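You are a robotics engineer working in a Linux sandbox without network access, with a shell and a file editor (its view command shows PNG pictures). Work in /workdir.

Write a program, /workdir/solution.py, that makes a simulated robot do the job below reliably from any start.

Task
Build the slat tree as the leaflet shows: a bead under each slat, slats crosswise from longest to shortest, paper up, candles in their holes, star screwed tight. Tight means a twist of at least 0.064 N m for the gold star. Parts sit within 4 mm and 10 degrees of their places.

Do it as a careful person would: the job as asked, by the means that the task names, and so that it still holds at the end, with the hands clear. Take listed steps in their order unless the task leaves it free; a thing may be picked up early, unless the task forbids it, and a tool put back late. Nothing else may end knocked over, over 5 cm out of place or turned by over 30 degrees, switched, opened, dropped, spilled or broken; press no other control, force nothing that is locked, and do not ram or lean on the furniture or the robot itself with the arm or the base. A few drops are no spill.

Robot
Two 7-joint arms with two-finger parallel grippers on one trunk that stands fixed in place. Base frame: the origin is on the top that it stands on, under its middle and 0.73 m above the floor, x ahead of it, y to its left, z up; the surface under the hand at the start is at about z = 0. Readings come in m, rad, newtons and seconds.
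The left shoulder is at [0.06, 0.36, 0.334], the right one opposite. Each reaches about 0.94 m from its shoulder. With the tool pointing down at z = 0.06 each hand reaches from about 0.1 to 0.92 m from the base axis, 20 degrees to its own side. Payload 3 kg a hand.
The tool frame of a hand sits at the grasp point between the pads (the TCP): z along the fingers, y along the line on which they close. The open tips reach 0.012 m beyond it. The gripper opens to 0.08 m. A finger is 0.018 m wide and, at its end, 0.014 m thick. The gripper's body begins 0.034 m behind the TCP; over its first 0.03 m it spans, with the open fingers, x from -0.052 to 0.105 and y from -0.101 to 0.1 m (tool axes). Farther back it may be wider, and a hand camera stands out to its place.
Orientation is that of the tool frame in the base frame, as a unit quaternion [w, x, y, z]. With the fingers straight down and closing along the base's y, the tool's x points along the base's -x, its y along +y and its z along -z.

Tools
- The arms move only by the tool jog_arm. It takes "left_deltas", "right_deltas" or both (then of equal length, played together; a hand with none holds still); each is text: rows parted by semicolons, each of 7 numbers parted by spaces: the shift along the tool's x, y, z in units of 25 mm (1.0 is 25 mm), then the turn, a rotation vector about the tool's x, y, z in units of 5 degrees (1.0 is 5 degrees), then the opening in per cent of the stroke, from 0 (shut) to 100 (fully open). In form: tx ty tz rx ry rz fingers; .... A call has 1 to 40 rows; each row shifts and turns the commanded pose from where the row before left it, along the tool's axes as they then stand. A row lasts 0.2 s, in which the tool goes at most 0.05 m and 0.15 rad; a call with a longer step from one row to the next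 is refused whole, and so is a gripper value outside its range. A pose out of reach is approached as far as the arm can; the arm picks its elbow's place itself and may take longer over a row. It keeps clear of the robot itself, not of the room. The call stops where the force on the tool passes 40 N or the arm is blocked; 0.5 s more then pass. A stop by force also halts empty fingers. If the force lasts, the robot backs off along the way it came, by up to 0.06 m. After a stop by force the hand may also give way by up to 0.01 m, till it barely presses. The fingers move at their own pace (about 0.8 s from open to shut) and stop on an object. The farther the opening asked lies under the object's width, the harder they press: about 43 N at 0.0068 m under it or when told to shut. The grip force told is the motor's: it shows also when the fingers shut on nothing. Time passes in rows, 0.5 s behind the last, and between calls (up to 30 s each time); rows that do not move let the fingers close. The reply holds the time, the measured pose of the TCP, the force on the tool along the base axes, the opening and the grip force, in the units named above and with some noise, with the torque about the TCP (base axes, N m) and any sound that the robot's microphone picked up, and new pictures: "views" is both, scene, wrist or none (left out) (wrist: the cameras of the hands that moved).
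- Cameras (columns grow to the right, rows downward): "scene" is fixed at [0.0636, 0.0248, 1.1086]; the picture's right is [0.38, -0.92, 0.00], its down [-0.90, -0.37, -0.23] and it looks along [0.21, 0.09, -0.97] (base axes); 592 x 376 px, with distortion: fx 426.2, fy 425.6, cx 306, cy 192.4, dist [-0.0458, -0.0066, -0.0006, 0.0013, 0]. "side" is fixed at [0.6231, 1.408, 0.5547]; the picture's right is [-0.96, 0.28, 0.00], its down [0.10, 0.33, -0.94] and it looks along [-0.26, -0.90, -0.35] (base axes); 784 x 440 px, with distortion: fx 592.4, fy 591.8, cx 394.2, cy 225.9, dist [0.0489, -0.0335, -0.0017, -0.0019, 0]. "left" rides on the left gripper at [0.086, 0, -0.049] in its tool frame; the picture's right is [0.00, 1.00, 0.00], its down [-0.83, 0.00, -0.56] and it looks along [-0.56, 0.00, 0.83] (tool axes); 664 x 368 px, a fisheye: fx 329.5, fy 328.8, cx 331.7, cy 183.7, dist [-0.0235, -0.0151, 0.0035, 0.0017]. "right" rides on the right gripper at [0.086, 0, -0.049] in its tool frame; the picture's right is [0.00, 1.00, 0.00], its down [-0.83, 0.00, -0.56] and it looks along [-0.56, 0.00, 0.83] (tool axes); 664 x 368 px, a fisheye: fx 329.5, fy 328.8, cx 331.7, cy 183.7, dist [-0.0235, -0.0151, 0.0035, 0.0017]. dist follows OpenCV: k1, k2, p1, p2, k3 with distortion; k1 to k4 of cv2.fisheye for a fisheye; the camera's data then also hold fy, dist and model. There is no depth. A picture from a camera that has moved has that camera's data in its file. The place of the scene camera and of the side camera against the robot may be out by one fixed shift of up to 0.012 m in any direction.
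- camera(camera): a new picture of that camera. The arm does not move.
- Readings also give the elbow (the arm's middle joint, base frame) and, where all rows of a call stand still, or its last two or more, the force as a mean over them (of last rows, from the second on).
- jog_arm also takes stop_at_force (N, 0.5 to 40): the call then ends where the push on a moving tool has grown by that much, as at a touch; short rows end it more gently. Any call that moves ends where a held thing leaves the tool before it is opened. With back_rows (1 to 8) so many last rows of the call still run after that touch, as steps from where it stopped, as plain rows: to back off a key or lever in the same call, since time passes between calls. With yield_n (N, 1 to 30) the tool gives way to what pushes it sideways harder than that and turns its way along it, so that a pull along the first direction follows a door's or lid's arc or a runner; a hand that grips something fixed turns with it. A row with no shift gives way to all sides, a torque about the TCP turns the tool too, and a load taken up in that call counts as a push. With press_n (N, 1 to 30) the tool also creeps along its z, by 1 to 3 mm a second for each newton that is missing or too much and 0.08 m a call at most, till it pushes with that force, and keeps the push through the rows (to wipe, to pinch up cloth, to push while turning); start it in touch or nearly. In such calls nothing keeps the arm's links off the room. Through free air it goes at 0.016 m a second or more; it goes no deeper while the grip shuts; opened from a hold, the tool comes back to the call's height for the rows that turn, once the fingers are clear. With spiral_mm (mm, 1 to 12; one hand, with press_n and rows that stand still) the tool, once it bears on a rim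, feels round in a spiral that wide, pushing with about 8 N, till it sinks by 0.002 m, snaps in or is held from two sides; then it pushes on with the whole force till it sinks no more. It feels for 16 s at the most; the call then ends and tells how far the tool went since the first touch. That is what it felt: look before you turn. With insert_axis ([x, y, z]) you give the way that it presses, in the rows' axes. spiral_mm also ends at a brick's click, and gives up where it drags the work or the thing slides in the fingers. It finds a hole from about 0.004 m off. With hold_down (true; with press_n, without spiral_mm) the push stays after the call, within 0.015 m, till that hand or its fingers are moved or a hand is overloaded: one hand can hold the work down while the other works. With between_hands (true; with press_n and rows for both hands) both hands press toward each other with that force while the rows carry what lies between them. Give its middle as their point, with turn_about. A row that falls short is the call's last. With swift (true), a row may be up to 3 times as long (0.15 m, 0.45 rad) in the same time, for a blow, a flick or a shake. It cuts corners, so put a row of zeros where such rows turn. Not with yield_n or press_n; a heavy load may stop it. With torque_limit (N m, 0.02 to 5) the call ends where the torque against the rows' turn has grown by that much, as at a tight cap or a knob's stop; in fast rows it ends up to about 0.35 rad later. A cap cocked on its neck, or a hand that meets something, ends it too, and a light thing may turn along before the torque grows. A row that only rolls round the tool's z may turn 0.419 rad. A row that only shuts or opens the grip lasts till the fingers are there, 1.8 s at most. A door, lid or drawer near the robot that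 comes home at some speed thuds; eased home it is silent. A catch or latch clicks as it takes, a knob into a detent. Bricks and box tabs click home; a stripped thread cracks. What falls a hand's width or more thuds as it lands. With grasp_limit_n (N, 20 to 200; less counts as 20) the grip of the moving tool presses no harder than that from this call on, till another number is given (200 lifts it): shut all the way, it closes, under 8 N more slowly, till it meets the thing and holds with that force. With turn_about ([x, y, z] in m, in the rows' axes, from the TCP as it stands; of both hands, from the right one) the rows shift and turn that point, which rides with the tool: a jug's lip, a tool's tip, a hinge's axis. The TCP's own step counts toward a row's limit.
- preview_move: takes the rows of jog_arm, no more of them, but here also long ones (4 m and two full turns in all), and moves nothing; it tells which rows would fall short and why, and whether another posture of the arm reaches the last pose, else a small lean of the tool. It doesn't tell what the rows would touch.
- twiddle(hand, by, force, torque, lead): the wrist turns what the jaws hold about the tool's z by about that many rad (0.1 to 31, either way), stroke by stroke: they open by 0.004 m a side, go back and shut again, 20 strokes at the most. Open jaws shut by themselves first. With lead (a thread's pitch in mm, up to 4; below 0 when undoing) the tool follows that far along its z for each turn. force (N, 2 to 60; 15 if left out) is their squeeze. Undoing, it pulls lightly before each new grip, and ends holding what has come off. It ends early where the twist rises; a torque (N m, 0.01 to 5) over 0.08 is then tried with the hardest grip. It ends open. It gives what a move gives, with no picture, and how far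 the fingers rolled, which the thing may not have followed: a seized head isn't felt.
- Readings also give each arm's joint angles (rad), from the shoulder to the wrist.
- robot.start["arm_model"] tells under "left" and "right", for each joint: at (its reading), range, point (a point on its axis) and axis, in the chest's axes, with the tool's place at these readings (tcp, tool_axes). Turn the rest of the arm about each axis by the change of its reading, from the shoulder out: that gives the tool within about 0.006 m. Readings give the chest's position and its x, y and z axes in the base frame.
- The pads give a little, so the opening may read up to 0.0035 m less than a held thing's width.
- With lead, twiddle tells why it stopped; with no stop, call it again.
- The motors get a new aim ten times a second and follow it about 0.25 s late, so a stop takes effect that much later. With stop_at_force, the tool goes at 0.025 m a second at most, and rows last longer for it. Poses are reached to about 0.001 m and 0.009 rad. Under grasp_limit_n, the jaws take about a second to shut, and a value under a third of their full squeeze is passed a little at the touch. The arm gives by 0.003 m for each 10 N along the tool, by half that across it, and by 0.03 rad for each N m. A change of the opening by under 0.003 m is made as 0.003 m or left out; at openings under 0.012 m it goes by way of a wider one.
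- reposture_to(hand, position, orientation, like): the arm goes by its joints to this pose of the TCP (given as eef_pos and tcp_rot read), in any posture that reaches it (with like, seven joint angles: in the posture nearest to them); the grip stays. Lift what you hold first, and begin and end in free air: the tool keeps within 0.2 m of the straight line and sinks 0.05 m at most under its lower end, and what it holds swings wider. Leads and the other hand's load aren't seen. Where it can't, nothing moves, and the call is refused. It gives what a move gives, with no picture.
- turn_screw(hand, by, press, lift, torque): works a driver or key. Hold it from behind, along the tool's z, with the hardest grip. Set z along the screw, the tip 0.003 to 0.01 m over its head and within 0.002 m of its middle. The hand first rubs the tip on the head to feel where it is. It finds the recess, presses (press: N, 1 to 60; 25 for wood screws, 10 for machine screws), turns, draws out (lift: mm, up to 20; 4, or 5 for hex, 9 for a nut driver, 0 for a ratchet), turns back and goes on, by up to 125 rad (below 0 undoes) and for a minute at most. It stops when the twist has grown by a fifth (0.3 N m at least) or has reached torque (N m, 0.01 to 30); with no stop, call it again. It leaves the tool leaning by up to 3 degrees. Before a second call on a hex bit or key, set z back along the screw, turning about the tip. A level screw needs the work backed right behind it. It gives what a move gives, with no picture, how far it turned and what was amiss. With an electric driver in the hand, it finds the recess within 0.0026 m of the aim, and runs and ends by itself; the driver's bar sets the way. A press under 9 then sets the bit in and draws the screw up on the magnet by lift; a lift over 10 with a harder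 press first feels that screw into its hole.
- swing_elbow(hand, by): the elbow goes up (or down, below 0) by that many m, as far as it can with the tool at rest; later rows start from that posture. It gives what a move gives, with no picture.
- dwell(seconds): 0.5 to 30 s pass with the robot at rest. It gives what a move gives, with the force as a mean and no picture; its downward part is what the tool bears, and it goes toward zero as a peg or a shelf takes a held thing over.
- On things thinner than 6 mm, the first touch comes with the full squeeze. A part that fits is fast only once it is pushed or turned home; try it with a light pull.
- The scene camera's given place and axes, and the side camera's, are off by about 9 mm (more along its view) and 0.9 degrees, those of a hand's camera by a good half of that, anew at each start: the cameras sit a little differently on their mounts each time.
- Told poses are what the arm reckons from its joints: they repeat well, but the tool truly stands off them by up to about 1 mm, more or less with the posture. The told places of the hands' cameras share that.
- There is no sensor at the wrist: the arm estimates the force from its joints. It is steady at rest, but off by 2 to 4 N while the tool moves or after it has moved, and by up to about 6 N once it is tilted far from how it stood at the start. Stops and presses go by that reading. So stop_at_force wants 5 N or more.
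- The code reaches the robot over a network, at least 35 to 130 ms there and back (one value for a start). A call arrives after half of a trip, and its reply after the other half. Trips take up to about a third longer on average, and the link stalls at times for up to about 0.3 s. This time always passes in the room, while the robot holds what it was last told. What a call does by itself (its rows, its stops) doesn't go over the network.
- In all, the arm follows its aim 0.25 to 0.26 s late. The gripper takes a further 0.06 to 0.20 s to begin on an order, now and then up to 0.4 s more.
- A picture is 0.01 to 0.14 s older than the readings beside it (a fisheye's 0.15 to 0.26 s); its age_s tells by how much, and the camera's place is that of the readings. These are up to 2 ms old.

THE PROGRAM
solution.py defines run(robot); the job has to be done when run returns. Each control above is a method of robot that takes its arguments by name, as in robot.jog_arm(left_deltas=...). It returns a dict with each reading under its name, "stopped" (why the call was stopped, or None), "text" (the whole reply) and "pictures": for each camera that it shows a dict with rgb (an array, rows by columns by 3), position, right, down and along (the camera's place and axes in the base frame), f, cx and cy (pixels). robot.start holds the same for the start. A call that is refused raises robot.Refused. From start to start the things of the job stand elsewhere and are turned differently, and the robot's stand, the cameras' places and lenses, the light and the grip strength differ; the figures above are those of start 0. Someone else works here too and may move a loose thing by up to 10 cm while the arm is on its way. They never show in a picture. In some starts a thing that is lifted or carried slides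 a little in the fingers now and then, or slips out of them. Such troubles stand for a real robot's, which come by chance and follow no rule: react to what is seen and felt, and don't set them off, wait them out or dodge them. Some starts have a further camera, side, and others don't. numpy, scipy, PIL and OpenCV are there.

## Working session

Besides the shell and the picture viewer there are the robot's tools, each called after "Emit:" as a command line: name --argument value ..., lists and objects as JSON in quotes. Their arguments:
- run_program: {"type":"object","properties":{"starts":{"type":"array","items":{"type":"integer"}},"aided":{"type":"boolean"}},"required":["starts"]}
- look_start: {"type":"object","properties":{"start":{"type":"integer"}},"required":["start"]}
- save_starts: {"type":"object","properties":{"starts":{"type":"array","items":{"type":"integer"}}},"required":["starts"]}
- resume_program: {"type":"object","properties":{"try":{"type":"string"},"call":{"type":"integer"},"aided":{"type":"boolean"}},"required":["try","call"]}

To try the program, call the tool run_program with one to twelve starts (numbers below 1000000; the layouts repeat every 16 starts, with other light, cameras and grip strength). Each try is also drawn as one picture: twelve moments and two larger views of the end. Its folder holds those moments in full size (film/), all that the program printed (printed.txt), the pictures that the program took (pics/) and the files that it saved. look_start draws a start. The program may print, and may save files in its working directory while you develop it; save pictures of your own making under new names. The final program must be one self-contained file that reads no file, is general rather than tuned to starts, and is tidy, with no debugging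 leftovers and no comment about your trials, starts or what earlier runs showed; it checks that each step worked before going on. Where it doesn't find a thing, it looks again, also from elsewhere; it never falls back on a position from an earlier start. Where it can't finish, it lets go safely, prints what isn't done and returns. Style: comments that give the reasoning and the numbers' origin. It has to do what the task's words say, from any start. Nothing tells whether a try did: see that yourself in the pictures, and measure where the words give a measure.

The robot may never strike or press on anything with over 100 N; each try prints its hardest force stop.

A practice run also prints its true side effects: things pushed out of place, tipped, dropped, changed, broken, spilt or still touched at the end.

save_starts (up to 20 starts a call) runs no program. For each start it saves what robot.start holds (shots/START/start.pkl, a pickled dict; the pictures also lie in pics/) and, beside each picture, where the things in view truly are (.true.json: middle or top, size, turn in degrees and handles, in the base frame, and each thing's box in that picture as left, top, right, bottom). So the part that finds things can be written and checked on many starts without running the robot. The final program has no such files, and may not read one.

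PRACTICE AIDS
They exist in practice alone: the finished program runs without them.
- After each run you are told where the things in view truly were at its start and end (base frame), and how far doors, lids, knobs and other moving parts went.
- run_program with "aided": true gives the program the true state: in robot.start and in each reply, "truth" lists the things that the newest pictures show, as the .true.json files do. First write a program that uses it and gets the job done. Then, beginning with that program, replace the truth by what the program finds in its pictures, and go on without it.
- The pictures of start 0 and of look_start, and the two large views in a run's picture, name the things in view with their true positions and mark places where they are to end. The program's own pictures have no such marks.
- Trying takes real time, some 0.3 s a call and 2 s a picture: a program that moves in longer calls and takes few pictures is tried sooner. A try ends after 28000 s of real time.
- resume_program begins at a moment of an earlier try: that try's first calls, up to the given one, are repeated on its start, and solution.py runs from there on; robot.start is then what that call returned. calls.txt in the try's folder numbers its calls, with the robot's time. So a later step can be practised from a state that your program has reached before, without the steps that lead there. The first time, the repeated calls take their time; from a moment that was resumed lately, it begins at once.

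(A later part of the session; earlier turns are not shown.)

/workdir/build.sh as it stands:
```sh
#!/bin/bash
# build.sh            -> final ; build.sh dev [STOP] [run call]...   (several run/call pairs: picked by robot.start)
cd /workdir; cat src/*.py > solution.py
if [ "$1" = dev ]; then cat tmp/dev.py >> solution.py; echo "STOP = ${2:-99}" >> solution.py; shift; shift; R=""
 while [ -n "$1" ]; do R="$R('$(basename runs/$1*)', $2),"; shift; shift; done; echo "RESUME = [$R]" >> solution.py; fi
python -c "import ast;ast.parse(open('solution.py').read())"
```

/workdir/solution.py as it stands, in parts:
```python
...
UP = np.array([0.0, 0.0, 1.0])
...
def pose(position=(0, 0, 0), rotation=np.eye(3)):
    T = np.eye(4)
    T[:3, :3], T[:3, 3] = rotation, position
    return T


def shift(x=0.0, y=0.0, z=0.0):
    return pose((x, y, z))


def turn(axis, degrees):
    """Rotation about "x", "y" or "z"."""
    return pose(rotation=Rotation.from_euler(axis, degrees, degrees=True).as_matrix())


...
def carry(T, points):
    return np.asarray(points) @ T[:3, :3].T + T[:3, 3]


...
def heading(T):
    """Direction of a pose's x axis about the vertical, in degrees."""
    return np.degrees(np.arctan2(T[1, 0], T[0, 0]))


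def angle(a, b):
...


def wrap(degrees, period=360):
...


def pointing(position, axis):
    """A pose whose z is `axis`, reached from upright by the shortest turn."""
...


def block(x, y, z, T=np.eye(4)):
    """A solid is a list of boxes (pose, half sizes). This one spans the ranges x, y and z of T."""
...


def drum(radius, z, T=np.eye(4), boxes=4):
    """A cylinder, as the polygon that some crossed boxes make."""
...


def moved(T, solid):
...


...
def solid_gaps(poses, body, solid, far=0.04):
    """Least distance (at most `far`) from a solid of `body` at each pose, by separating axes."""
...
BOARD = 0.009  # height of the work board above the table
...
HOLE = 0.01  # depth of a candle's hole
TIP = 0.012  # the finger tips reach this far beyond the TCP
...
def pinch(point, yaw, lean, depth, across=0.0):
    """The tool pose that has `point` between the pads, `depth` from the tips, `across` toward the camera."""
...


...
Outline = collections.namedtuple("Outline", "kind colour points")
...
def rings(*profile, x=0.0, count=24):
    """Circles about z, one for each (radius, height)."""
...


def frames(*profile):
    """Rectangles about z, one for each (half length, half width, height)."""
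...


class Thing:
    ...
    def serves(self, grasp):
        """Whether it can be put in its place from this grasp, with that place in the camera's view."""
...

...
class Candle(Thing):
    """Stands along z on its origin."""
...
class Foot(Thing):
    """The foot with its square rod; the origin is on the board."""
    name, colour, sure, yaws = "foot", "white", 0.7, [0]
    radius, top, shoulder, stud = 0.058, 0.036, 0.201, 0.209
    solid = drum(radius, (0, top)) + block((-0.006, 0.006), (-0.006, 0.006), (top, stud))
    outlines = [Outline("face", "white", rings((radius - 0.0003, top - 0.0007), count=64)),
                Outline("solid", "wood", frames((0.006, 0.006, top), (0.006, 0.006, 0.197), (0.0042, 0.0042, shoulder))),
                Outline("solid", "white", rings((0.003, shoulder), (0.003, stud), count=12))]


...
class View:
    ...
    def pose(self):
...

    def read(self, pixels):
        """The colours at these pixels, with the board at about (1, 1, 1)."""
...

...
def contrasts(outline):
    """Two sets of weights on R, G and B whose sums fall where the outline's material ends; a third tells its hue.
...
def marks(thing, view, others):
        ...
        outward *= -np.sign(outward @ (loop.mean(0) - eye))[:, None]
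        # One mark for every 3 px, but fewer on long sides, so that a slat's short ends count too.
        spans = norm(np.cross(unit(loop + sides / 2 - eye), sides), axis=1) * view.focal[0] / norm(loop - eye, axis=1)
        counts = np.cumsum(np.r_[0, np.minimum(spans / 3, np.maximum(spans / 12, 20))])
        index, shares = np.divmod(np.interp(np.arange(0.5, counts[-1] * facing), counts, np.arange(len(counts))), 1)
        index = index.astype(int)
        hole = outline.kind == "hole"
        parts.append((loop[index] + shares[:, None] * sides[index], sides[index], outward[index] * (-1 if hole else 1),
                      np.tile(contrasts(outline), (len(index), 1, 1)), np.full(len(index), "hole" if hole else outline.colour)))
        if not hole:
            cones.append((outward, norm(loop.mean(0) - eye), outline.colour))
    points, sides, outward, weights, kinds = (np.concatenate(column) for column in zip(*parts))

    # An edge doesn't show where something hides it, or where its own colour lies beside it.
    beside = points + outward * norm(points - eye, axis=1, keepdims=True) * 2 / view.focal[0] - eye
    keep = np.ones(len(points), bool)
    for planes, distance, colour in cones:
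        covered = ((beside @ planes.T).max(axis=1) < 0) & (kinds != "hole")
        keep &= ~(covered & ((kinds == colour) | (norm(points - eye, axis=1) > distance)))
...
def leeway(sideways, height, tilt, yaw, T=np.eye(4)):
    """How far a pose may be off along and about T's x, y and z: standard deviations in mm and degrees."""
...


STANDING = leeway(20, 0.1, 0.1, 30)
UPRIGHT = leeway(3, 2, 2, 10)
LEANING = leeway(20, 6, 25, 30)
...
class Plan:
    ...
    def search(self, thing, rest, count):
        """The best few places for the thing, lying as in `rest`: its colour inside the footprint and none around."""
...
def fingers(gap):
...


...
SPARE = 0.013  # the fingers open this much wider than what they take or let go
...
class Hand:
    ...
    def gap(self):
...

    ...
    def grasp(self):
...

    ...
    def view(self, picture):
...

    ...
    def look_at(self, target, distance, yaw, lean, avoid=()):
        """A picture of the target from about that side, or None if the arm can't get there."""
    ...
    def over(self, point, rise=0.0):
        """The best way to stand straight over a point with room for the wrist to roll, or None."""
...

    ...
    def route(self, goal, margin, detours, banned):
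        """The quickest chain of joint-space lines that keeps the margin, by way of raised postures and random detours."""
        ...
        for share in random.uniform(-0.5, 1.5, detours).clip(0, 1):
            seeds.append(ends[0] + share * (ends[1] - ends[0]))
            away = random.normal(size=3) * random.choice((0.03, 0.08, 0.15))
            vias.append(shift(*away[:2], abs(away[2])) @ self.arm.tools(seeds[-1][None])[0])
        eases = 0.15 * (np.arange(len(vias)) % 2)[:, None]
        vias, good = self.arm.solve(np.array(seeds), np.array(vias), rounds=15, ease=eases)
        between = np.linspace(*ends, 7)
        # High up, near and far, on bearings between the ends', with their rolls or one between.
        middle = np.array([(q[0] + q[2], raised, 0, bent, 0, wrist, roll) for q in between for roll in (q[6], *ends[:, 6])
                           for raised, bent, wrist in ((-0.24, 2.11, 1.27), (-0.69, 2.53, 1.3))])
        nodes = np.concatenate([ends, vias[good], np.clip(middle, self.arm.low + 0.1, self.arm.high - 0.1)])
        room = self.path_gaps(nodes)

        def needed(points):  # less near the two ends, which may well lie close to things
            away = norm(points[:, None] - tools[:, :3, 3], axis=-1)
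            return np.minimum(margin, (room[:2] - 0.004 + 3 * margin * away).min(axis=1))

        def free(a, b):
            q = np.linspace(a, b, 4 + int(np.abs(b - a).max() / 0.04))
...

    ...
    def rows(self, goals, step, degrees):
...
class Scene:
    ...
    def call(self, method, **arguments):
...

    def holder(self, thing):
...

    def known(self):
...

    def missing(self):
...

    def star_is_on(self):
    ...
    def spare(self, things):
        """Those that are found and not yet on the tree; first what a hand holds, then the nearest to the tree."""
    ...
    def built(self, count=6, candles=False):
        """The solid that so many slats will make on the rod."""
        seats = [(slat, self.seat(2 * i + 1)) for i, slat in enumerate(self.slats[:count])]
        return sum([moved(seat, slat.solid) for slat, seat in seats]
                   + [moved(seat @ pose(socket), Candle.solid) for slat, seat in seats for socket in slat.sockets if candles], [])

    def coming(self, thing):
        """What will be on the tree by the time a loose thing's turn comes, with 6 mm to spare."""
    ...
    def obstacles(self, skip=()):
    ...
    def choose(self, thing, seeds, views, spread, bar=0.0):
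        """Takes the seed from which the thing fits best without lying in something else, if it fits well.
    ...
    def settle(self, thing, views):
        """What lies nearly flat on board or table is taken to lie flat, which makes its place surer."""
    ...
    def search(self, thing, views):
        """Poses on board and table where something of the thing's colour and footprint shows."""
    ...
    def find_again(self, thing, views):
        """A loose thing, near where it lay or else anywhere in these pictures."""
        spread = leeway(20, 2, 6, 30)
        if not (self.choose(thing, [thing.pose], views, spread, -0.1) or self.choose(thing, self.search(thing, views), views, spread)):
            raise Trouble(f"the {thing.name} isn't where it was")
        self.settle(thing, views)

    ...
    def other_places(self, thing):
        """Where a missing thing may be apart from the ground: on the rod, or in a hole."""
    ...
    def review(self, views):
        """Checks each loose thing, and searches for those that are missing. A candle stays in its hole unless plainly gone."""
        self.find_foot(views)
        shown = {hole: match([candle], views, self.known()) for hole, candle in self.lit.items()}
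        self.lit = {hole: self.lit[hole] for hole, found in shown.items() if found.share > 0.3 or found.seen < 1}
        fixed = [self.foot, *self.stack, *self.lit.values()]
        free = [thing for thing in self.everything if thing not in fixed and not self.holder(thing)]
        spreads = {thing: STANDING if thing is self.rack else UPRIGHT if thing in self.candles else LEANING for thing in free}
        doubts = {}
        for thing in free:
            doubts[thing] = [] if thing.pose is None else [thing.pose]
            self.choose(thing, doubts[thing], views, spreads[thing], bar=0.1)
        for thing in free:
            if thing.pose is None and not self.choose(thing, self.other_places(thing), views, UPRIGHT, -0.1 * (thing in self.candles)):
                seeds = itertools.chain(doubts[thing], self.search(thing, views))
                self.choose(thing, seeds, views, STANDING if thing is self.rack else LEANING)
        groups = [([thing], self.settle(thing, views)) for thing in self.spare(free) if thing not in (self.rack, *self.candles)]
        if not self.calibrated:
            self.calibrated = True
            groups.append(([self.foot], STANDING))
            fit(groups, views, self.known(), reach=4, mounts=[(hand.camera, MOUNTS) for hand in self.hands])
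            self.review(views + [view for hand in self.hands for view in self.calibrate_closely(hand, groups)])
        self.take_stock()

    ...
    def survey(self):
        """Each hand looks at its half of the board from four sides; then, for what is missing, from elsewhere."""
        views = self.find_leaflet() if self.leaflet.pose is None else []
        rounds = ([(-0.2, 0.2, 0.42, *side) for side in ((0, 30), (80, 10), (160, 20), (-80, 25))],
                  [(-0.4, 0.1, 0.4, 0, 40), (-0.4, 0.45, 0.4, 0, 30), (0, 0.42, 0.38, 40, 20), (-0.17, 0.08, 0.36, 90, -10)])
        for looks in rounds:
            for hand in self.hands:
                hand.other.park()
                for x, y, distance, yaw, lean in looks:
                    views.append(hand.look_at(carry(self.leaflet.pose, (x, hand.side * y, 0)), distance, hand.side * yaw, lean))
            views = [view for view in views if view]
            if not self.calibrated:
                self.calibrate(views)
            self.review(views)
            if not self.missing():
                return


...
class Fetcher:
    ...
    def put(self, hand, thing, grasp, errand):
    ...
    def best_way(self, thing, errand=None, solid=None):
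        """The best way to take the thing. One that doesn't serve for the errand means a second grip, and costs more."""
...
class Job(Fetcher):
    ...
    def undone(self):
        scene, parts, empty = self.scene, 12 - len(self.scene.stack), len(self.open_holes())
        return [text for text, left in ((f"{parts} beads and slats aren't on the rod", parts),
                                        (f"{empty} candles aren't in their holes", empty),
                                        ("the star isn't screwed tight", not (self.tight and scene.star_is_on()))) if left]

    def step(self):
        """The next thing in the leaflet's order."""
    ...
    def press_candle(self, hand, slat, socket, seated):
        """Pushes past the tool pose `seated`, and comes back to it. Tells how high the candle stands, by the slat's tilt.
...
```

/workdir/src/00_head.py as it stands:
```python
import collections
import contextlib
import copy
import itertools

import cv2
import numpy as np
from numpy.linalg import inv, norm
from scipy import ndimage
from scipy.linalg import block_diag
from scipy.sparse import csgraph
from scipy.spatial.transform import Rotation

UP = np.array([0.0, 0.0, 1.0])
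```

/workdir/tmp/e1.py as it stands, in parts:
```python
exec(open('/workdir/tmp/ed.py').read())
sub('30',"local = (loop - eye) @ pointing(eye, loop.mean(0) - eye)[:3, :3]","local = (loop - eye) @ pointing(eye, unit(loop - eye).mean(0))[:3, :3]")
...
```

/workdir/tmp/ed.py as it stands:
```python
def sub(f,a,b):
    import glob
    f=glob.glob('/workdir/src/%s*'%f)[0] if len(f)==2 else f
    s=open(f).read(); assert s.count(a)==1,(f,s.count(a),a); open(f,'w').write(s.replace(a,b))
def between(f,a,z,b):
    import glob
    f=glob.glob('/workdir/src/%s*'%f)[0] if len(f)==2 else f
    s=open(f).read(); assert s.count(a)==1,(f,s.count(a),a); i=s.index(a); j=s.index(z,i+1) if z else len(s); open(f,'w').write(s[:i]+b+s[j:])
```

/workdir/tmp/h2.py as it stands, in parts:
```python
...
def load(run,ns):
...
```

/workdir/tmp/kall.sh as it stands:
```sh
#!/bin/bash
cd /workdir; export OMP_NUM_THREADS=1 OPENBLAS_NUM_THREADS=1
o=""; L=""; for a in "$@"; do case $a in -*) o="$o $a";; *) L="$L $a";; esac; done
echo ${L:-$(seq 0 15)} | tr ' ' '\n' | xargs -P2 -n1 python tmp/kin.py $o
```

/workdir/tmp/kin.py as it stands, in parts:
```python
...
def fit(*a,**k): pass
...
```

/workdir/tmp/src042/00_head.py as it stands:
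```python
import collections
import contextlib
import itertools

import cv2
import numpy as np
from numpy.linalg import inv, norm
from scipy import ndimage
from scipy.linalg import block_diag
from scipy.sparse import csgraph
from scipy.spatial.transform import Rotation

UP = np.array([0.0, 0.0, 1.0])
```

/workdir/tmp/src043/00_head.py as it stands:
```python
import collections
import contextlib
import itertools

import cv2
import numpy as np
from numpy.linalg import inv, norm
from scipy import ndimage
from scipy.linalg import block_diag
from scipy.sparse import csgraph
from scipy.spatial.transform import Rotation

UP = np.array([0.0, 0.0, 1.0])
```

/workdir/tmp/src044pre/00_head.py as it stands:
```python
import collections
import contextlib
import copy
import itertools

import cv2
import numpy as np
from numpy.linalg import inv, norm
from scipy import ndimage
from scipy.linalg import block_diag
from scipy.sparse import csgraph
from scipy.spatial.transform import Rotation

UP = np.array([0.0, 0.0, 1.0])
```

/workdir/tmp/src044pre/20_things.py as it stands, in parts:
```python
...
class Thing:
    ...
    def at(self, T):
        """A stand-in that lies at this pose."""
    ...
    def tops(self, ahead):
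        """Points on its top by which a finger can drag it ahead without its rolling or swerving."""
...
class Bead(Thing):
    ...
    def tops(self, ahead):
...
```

```bash
cd /workdir && cat > tmp/e.py <<'E'
import glob
R={}
def L(k,t): R[k]=t.strip('\n')
L('20:44','''
    sure = 0.75  # the share of its outlines that must show; it shows 0.1 to 0.2 more, look-alikes that much less''')
L('20:92','''
    bulge = [(0.015 - 0.0026 * abs(h) ** 3.5, 0.0075 * h) for h in np.linspace(-1, 1, 7)]
    outlines = [Outline("solid", "red", rings(*bulge)),''')
L('20:119','''
        # The bottoms of the candles' holes, in the three longest slats.
        self.sockets = [(side * (length / 2 - 0.013), 0, 0.006 - HOLE) for side in (-1, 1) if length > 0.15]''')
L('20:120','''
        # The holes are snug: a candle tips the slat by 8 degrees, till that binds on the rod, and only then goes in.''')
L('20:124','''
                         *(Outline("hole", "green", rings((0.00595, 0.006), x=at[0], count=16)) for at in self.sockets)]''')
L('20:138','''
        shares = (0.3, 0) if abs(along) > 0.8 else ()
        return [carry(self.pose, (np.sign(along) * share * self.length, 0, 0.006)) for share in shares]''')
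L('20:180','''
        leans = (0, 10, -10, -20, -30)
        for face, side, inward, depth in itertools.product(faces, (-1, 1), leans, (0.009, 0.007, 0.005)):''')
L('20:195','''
                Outline("solid", "wood",
                        frames((0.006, 0.006, top), (0.006, 0.006, 0.197), (0.0042, 0.0042, shoulder))),''')
L('30:10','''
# From a camera's told pose to its true one, and the colour in which it shows the board.
Camera = collections.namedtuple("Camera", "correction tint")''')
L('30:76','''
            flat = np.float32(local[:, :2] / np.abs(local[:, 2:]))
            loop = loop[cv2.convexHull(flat[:, None], returnPoints=False)[:, 0]]''')
L('30:87','''
        before = distances[index] * np.sin(shares * arcs[index])
        after = np.roll(distances, -1)[index] * np.sin((1 - shares) * arcs[index])''')
L('30:91','''
                      np.tile(contrasts(outline), (len(index), 1, 1)),
                      np.full(len(index), "hole" if hole else outline.colour)))''')
L('30:177','''
                    moments = np.cross(points - T[:3, 3], slopes)
                    row[:, 6 * c:6 * c + 6] = -np.c_[slopes @ T[:3, :3], moments @ T[:3, :3]]''')
L('30:207','''
        labels = np.concatenate([some.kinds for some in found])
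        _, kinds, counts = np.unique(labels, return_inverse=True, return_counts=True)''')
L('30:219','''
    inside, outside = ((view.read(pixels + side * found.normals) * found.weights[:, 0]).sum(-1) for side in (-5, 5))''')
L('30:258','''
            kernel = inside / inside.sum() - around / around.sum()
            score = cv2.filter2D(self.likeness, -1, kernel, borderType=cv2.BORDER_CONSTANT)''')
L('50:12','''
POLE = (drum(0.05, (0, 0.06)) + block((-0.03, 0.03), (-0.03, 0.03), (0, 1.1))
        + block((0, 0.065), (-0.035, 0.035), (0.05, 0.2)))''')
L('50:152','''
            solved = np.nonzero(good)[0]
            q, index, room = q[good], batch[solved], room[solved]''')
L('50:192','''
        """The quickest chain of joint-space lines that keeps the margin, by raised postures and random detours."""''')
L('50:209','''
        middle = np.array([(q[0] + q[2], raised, 0, bent, 0, wrist, roll)
                           for q in between for roll in (q[6], *ends[:, 6])''')
L('50:261','''
            efforts = ((0.035, 0), (0.02, 0), (0.015, 40), (0.008, 100), (0.006, 400))  # margins and detours
            routes = (self.route(goal, *effort, banned) for effort in efforts)''')
L('50:294','''
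        percent = 100 * self.opening / 0.08
        return "; ".join(" ".join(f"{value:.5f}" for value in [*row, percent]) for row in rows or [[0] * 6])''')
L('50:298','''
        deltas = {f"{self.name}_deltas": self.rows(goals, step, degrees)}
        stopped = self.scene.call("jog_arm", views="none", **deltas, **options)''')
L('60:76','''
        if len(self.stack) < 12:
            return yaw
        return yaw + np.mean([wrap(heading(slat.pose) - yaw, 90) for slat in self.slats])''')
L('60:88','''
                   + [moved(seat @ pose(socket), Candle.solid)
                      for slat, seat in seats for socket in slat.sockets if candles], [])''')
L('60:115','''
        """Sets the tree's parts where its build puts them. Only the star, and a slat's turn in its play, are free."""''')
L('60:119','''
            place = carry(self.foot.pose @ inv(before), self.star.place)
            self.star.pose = pose(place) @ turn("z", heading(self.star.pose))''')
L('60:175','''
            height = ground + rest[2, 3]
            if angle(normal, UP) < nearly * thing.flat and abs(thing.place[2] - height) < 0.001 * (1 + nearly):''')
L('60:176','''
                thing.pose = pose((*thing.place[:2], height), pointing(UP, normal)[:3, :3].T @ thing.pose[:3, :3])''')
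L('60:192','''
        if not (self.choose(thing, [thing.pose], views, spread, -0.1)
                or self.choose(thing, self.search(thing, views), views, spread)):''')
L('60:250','''
            rod_end = shift(z=BOARD + Foot.shoulder - seat[2, 3]) @ seat
            jammed = [rod_end @ turn("y", tilt) for tilt in range(-30, 31, 6)]''')
L('60:259','''
        """Checks each loose thing, and searches for the missing. A candle stays in its hole unless plainly gone."""''')
L('60:265','''
        spreads = {self.rack: STANDING, **dict.fromkeys(self.candles, UPRIGHT)}''')
L('60:271','''
            bar = -0.1 * (thing in self.candles)
            if thing.pose is None and not self.choose(thing, self.other_places(thing), views, UPRIGHT, bar):''')
L('60:274','''
        lying = [thing for thing in self.spare(free) if thing not in (self.rack, *self.candles)]
        groups = [([thing], self.settle(thing, views)) for thing in lying]''')
L('60:287','''
            tilted = angle(part.pose[:3, 2], UP)
            if norm(part.place - seat[:3, 3]) < 0.004 and max(tilted, turned) < 10 and not self.holder(part):''')
L('60:314','''
        """The leaflet tells where board and walls are. Till then the hands stay high, the elbows over the shoulders."""''')
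L('60:332','''
        grid = itertools.product(np.arange(-0.33, 0, 0.02), np.arange(-0.42, 0.42, 0.02), [0])
        board = carry(self.leaflet.pose, list(grid))''')
L('60:354','''
                  [(-0.4, 0.1, 0.4, 0, 40), (-0.4, 0.45, 0.4, 0, 30),
                   (0, 0.42, 0.38, 40, 20), (-0.17, 0.08, 0.36, 90, -10)])''')
L('60:359','''
                    target = carry(self.leaflet.pose, (x, hand.side * y, 0))
                    views.append(hand.look_at(target, distance, hand.side * yaw, lean))''')
L('70:37','''
            tools, costs = np.r_[tools, tools, tools], np.r_[costs, costs + 4, costs + 8]
            for pick in hand.reaches(tools, costs, fingers(width + SPARE), rises, solid):''')
L('70:64','''
                stranded = errand and not self.put(hand.other, thing, usual, errand)
                ways.append(way._replace(cost=way.cost + (18 if stranded else 10)))''')
L('70:68','''
        """Down to `tool` the way the pick was planned, and shut. A stop within 3 mm of it is the tips on the board."""''')
L('70:78','''
        """Grips a thing; tells the hand, and the pose it came from. Plans anew if a close look shows it elsewhere."""''')
L('70:107','''
            in_the_way = gaps[other] < 0.1 and self.best_way(thing, solid=scene.obstacles([thing, other]))
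            if in_the_way and self.best_way(other):''')
L('70:117','''
        """Free level shifts: first short ones, and those along or across the thing, which go straight."""''')
L('70:125','''
            gaps = (solid_gaps(line, thing.solid, solid, far=0.004) for solid in solids)
            if all(gap.min() > gap[0] - 0.001 for gap in gaps):''')
L('70:141','''
        leans = (0, 15, -15, 30, -25, 45, -34, 56)
        for point, yaw, lean in itertools.product(thing.tops(ahead), range(0, 360, 5), leans):''')
L('70:142','''
            tool = pinch(point + 0.003 * UP, yaw, lean, 0, -0.009 * np.sign(lean))
            yield abs(lean) / 15 + 3 + 3 * (yaw % 15 > 0), tool''')
L('70:148','''
            reaches = hand.reaches(np.array(tools), costs, fingers(0), 0.05 * UP, scene.obstacles())
            for reach in itertools.islice(reaches, 60):''')
L('70:149','''
                starts = np.array([reach.tool, reach.high])
                ways = hand.reaches(starts, (0, 0), fingers(0), slide, scene.obstacles([thing]))''')
L('70:177','''
        tips = frames((0.009, hand.width / 2 + 0.021, TIP + 0.001))  # of the opened fingers
        points = np.r_[thing.points(), carry(grasp, tips)]''')
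L('70:265','''
            if thing in scene.candles and thing.serves(hand.grasp.tool):  # laid down it would roll; the tree can turn''')
L('80:7','''
STROKE = (-70, 110)  # the wrist's roll at both ends of a half turn; its range of 164 leaves a quarter turn before it''')
L('80:8','''
LIFT = 0.013  # gets the tree 5 mm off the board: some 5 mm only undo a push, and the arm gives 3 mm under its 9 N''')
L('80:29','''
                                        ("the star isn't screwed tight", not (self.tight and scene.star_is_on())))
                if left]''')
L('80:47','''
        """A picture from the other hand, across this hand's line of sight, along which one camera judges poorly."""''')
L('80:72','''
        """Brings the better hand over the rod, above the star's top, with the fingers wide enough to pass round it."""''')
L('80:73','''
        above = self.scene.foot.place + 0.195 * UP
        ways = [(hand, hand.over(above, 0.1)) for hand in self.scene.hands if not hand.load]''')
L('80:132','''
                covered = solid_gaps(lifted, thing.solid, tree).min() < 0
                if covered or not self.best_way(thing, solid=scene.obstacles([thing]) + tree):''')
L('80:174','''
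        """One camera judges the candle to 3 mm and 4 degrees. Its place in the rack told more, unless it has slid."""''')
L('80:197','''
        """Stands the candle beside its hole. Its foot is then where the line of sight meets the paper, to 0.4 mm."""''')
L('80:209','''
                others = [thing for thing in scene.known() if thing is not slat]
                fit([([candle], leeway(2, 0.05, 3, 0.1, top))], [view], others, reach=8)''')
L('80:216','''
        """Pushes past the tool pose `seated` and comes back to it. Tells how high the candle stands, by the slat's tilt.''')
L('80:250','''
            seated = shift(z=carry(slat.pose, socket)[2] - hand.load.place[2]) @ hand.pose
            high = self.press_candle(hand, slat, socket, seated)''')
L('80:294','''
                hub = carry(scene.foot.pose, (0, 0, Foot.stud + height)) + off
                return pose(hub) @ turn("z", heading(star.pose)) @ inv(hand.grip)''')
L('80:351','''
        """Half turns, since the plate is the same after one. The pitch is 1 mm; the last 2 mm go slowly."""''')
for f in sorted(glob.glob('src/*.py')):
    S=open(f).read().split('\n')
    for i in range(len(S)):
        S[i]=R.pop(f'{f[4:6]}:{i+1}',S[i])
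    open(f,'w').write('\n'.join(S))
print(R)
exec(open('/workdir/tmp/ed.py').read())
sub('60','views, spreads[thing], bar=0.1)','views, spreads.get(thing, LEANING), bar=0.1)')
sub('80',"Pushes past the tool pose `seated` and comes back to it. Tells how high","Pushes past the tool pose `seated` and comes back. Tells how high")
E
python tmp/e.py; awk 'length>120{print substr(FILENAME,5,2)":"FNR": "$0}' src/*.py; ./build.sh; python - <<'E'
import ast,re,collections
s=open('/workdir/solution.py').read()
t=ast.parse(s)
names=collections.Counter(re.findall(r'[A-Za-z_]\w*',re.sub(r'#.*','',s)))
defs=set()
for n in ast.walk(t):
    if isinstance(n,(ast.FunctionDef,ast.ClassDef)): defs.add(n.name)
    if isinstance(n,ast.Name) and isinstance(n.ctx,ast.Store): defs.add(n.id)
    if isinstance(n,ast.Attribute) and isinstance(n.ctx,ast.Store): defs.add(n.attr)
    if isinstance(n,ast.arg): defs.add(n.arg)
print([d for d in defs if names[d]<2])
for f in ast.walk(t):
    if isinstance(f,ast.FunctionDef):
        st={n.id for n in ast.walk(f) if isinstance(n,ast.Name) and isinstance(n.ctx,ast.Store)}|{a.arg for a in f.args.args}
        ld={n.id for n in ast.walk(f) if isinstance(n,ast.Name) and isinstance(n.ctx,ast.Load)}
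        u=st-ld-{'_','self'}
        if u: print(f.name,u)
E
sed -n 1,60p tmp/kin.py
```

```text
{}
['run']
tops {'ahead'}
tops {'ahead'}
# kinematic dry run of the job with perfect vision:  kin.py [-v] layouts...
exec(open('/workdir/tmp/layouts.py').read())
import types,traceback
VERB='-v' in sys.argv; OUT=[]
def say(*a):
    OUT.append(' '.join(map(str,a)))
    if VERB: print(*a,flush=True)
class Kin:
    class Refused(Exception): pass
    def __init__(s,sc): s.w=max(h.width*bool(h.load) for h in sc.hands)-.001; s.sc=sc; s.t=0; s.start=sc.robot.start; s.last=None
    def check(s,h,q,what):
        sc=s.sc; T=h.arm.tools(q); skip=[t for t in sc.known() if solid_gaps(T,fingers(0),t.body()).min()<.002 or t is s.last]
        solid=sc.obstacles(skip)+moved(h.other.pose,PALM)
        g=[solid_gaps(T,PALM,sc.obstacles()+sc.ground()+h.arm.stand+moved(h.other.pose,PALM)).min(),h.arm_gaps(q,fingers(h.gap),solid,h.other.q).min()+.01,solid_gaps(T,fingers(h.gap),solid).min()]
        if h.load: g.append(solid_gaps(T,moved(h.grip,h.load.solid),sc.obstacles([sc.foot,sc.rack]+sc.stack*(not isinstance(h.load,(Slat,Bead))))).min()+.002)
        if min(g)<0: say('   HIT',what,h.name,np.array(g)*1000,T[-1,:3,3])
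    def reposture_to(s,hand,position,orientation,like):
        h=s.sc.hands[hand=='right']; q=np.array(like); s.t+=.8+1.4*np.abs(q-h.q).max(); place(h,q); return s.ret()
    def jog_arm(s,views=None,**k):
        for h in s.sc.hands:
            rows=k.get(h.name+'_deltas')
            if not rows: continue
            rows=np.array([r.split() for r in rows.split(';')],float); T=h.pose; q=h.q[None]; Q=[]
            if len(rows)>40: say('   ROWS',len(rows))
            for r in rows:
                if norm(r[3:6])*np.radians(5)>(.419 if norm(r[[0,1,2,3,4]])<1e-4 else .15) or norm(r[:3])>2: say('   LONGROW',r); break
            for r in rows:
                T=T@twist(np.r_[r[:3]*.025,np.radians(r[3:6]*5)]); q,ok=h.arm.solve(q,T[None],rounds=6); Q.append(q[0])
            if not ok[0]: say('   SHORT',h.name,'%.0fmm'%(1000*apart(h.arm.tools(q)[0],T)[0]),sys._getframe(3).f_code.co_name,T[:3,3])
            s.check(h,np.array(Q),'jog'); place(h,q[0]); s.t+=.55+.2*len(rows); s.sc.readings[h.name+'_finger_gap']=max(rows[-1,6]*.0008,s.w if h.load or s.taking else 0)
        return s.ret()
    def dwell(s,seconds): s.t+=seconds+.3; return s.ret()
    def ret(s): s.sc.readings['stopped']=None; return s.sc.readings
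Kin.w=0; Kin.taking=False
def wrapm(cls,name,f):
    g=getattr(cls,name); setattr(cls,name,lambda s,*a,**k:f(g,s,*a,**k))
def take(g,h,thing,grasp):
    r=h.scene.robot; r.w=grasp.width-.001; r.taking=True; r.last=thing; x=g(h,thing,grasp); r.taking=False
    say('  take',thing.name,h.name[0],'lean %.0f'%angle(-h.pose[:3,2],UP),'cost %.1f'%grasp.cost); return x
wrapm(Hand,'take',take)
Hand.look=lambda h:(h.scene.call('dwell',seconds=1),types.SimpleNamespace(blockers=[],camera=h.camera,pose=h.pose@CAMERA))[1]
Scene.choose=lambda s,t,seeds,*a,**k:True; Scene.find_again=lambda *a:None; Scene.find_held=lambda *a:True; Scene.confirm=lambda *a,**k:True
Scene.fit_tree=lambda s,*a,**k:s.arrange()
def fit(*a,**k): pass
def noted(name):
    def f(g,s,*a,**k):
        t=time.time(); say('  ==',name,*[getattr(getattr(x,'load',x),'name','') for x in a if isinstance(x,(Hand,Thing))]); return g(s,*a,**k)
    return f
for n in ('hand_over','push'): wrapm(Fetcher,n,noted(n))
def lay(g,s,h,*a,**k):
    t=h.load; g(s,h,*a,**k); low=min(carry(t.pose,o.points)[:,2].min() for o in t.outlines); t.pose=shift(z=BOARD-low)@t.pose; say('  == laid',t.name,(t.place-s.scene.leaflet.place)*1000)
wrapm(Fetcher,'lay_aside',lay)
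def watch(g,s,*a,**k):
    r=g(s,*a,**k)
    if not r: say('   NOWATCH')
    return r
wrapm(Job,'watch',watch)
if '-w' in sys.argv: wrapm(Job,'sight',lambda g,s,h,watched=False:g(s,h,not isinstance(h.load,Candle)))
if os.path.exists('/workdir/tmp/kinx.py'): exec(open('/workdir/tmp/kinx.py').read())
def dry(l,sc=None):
```

```bash
cd /workdir && cat > tmp/e.py <<'E'
s=open('src/00_head.py').read()
open('src/00_head.py','w').write('''"""Builds the slat tree: beads and slats on the rod, candles in their holes, the star screwed tight.

The hand cameras find each thing by fitting its outlines to the edges in their pictures. Grips and
arm postures are then searched in a model of the things, the room and both arms. Each step ends with
a look at its result; if that is amiss, everything is looked at anew and the job goes on from there.
Lengths are in metres and angles in degrees, except the joints', which are in radians.
"""

'''+s)
E
python tmp/e.py; ./build.sh; (timeout 500 tmp/kall.sh 0 9 2>&1 | tail -30); timeout 70 python tmp/h4.py 043.64/0 2>&1 | tail -5
```

```text
0 t=720 cpu=70 == hand_over star
9 t=807 cpu=163 == swivel -30 at 2|== swivel 60 at 4|== swivel -30 at 6|take star r lean 3 cost 13.5|== laid star [-220.11 -269.9 12.25]|== hand_over star
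   candle [404. -98.   9.] tilt 1 0.77
   80 mm slat [531. 531.  15.] tilt 0 0.97
   candle [ 404. -139.    9.] tilt 0 0.84
   star [ 512. -122.   22.] tilt 97 0.94
   110 mm slat [ 266. -198.   15.] tilt 0 0.89
```

```bash
cd /workdir && ./build.sh dev 99 && rm -rf tmp/src044pre && cp -r src tmp/src044; df -h . | tail -1
```

```text
/dev/vda        252G  5.9G   76G   8% /
```

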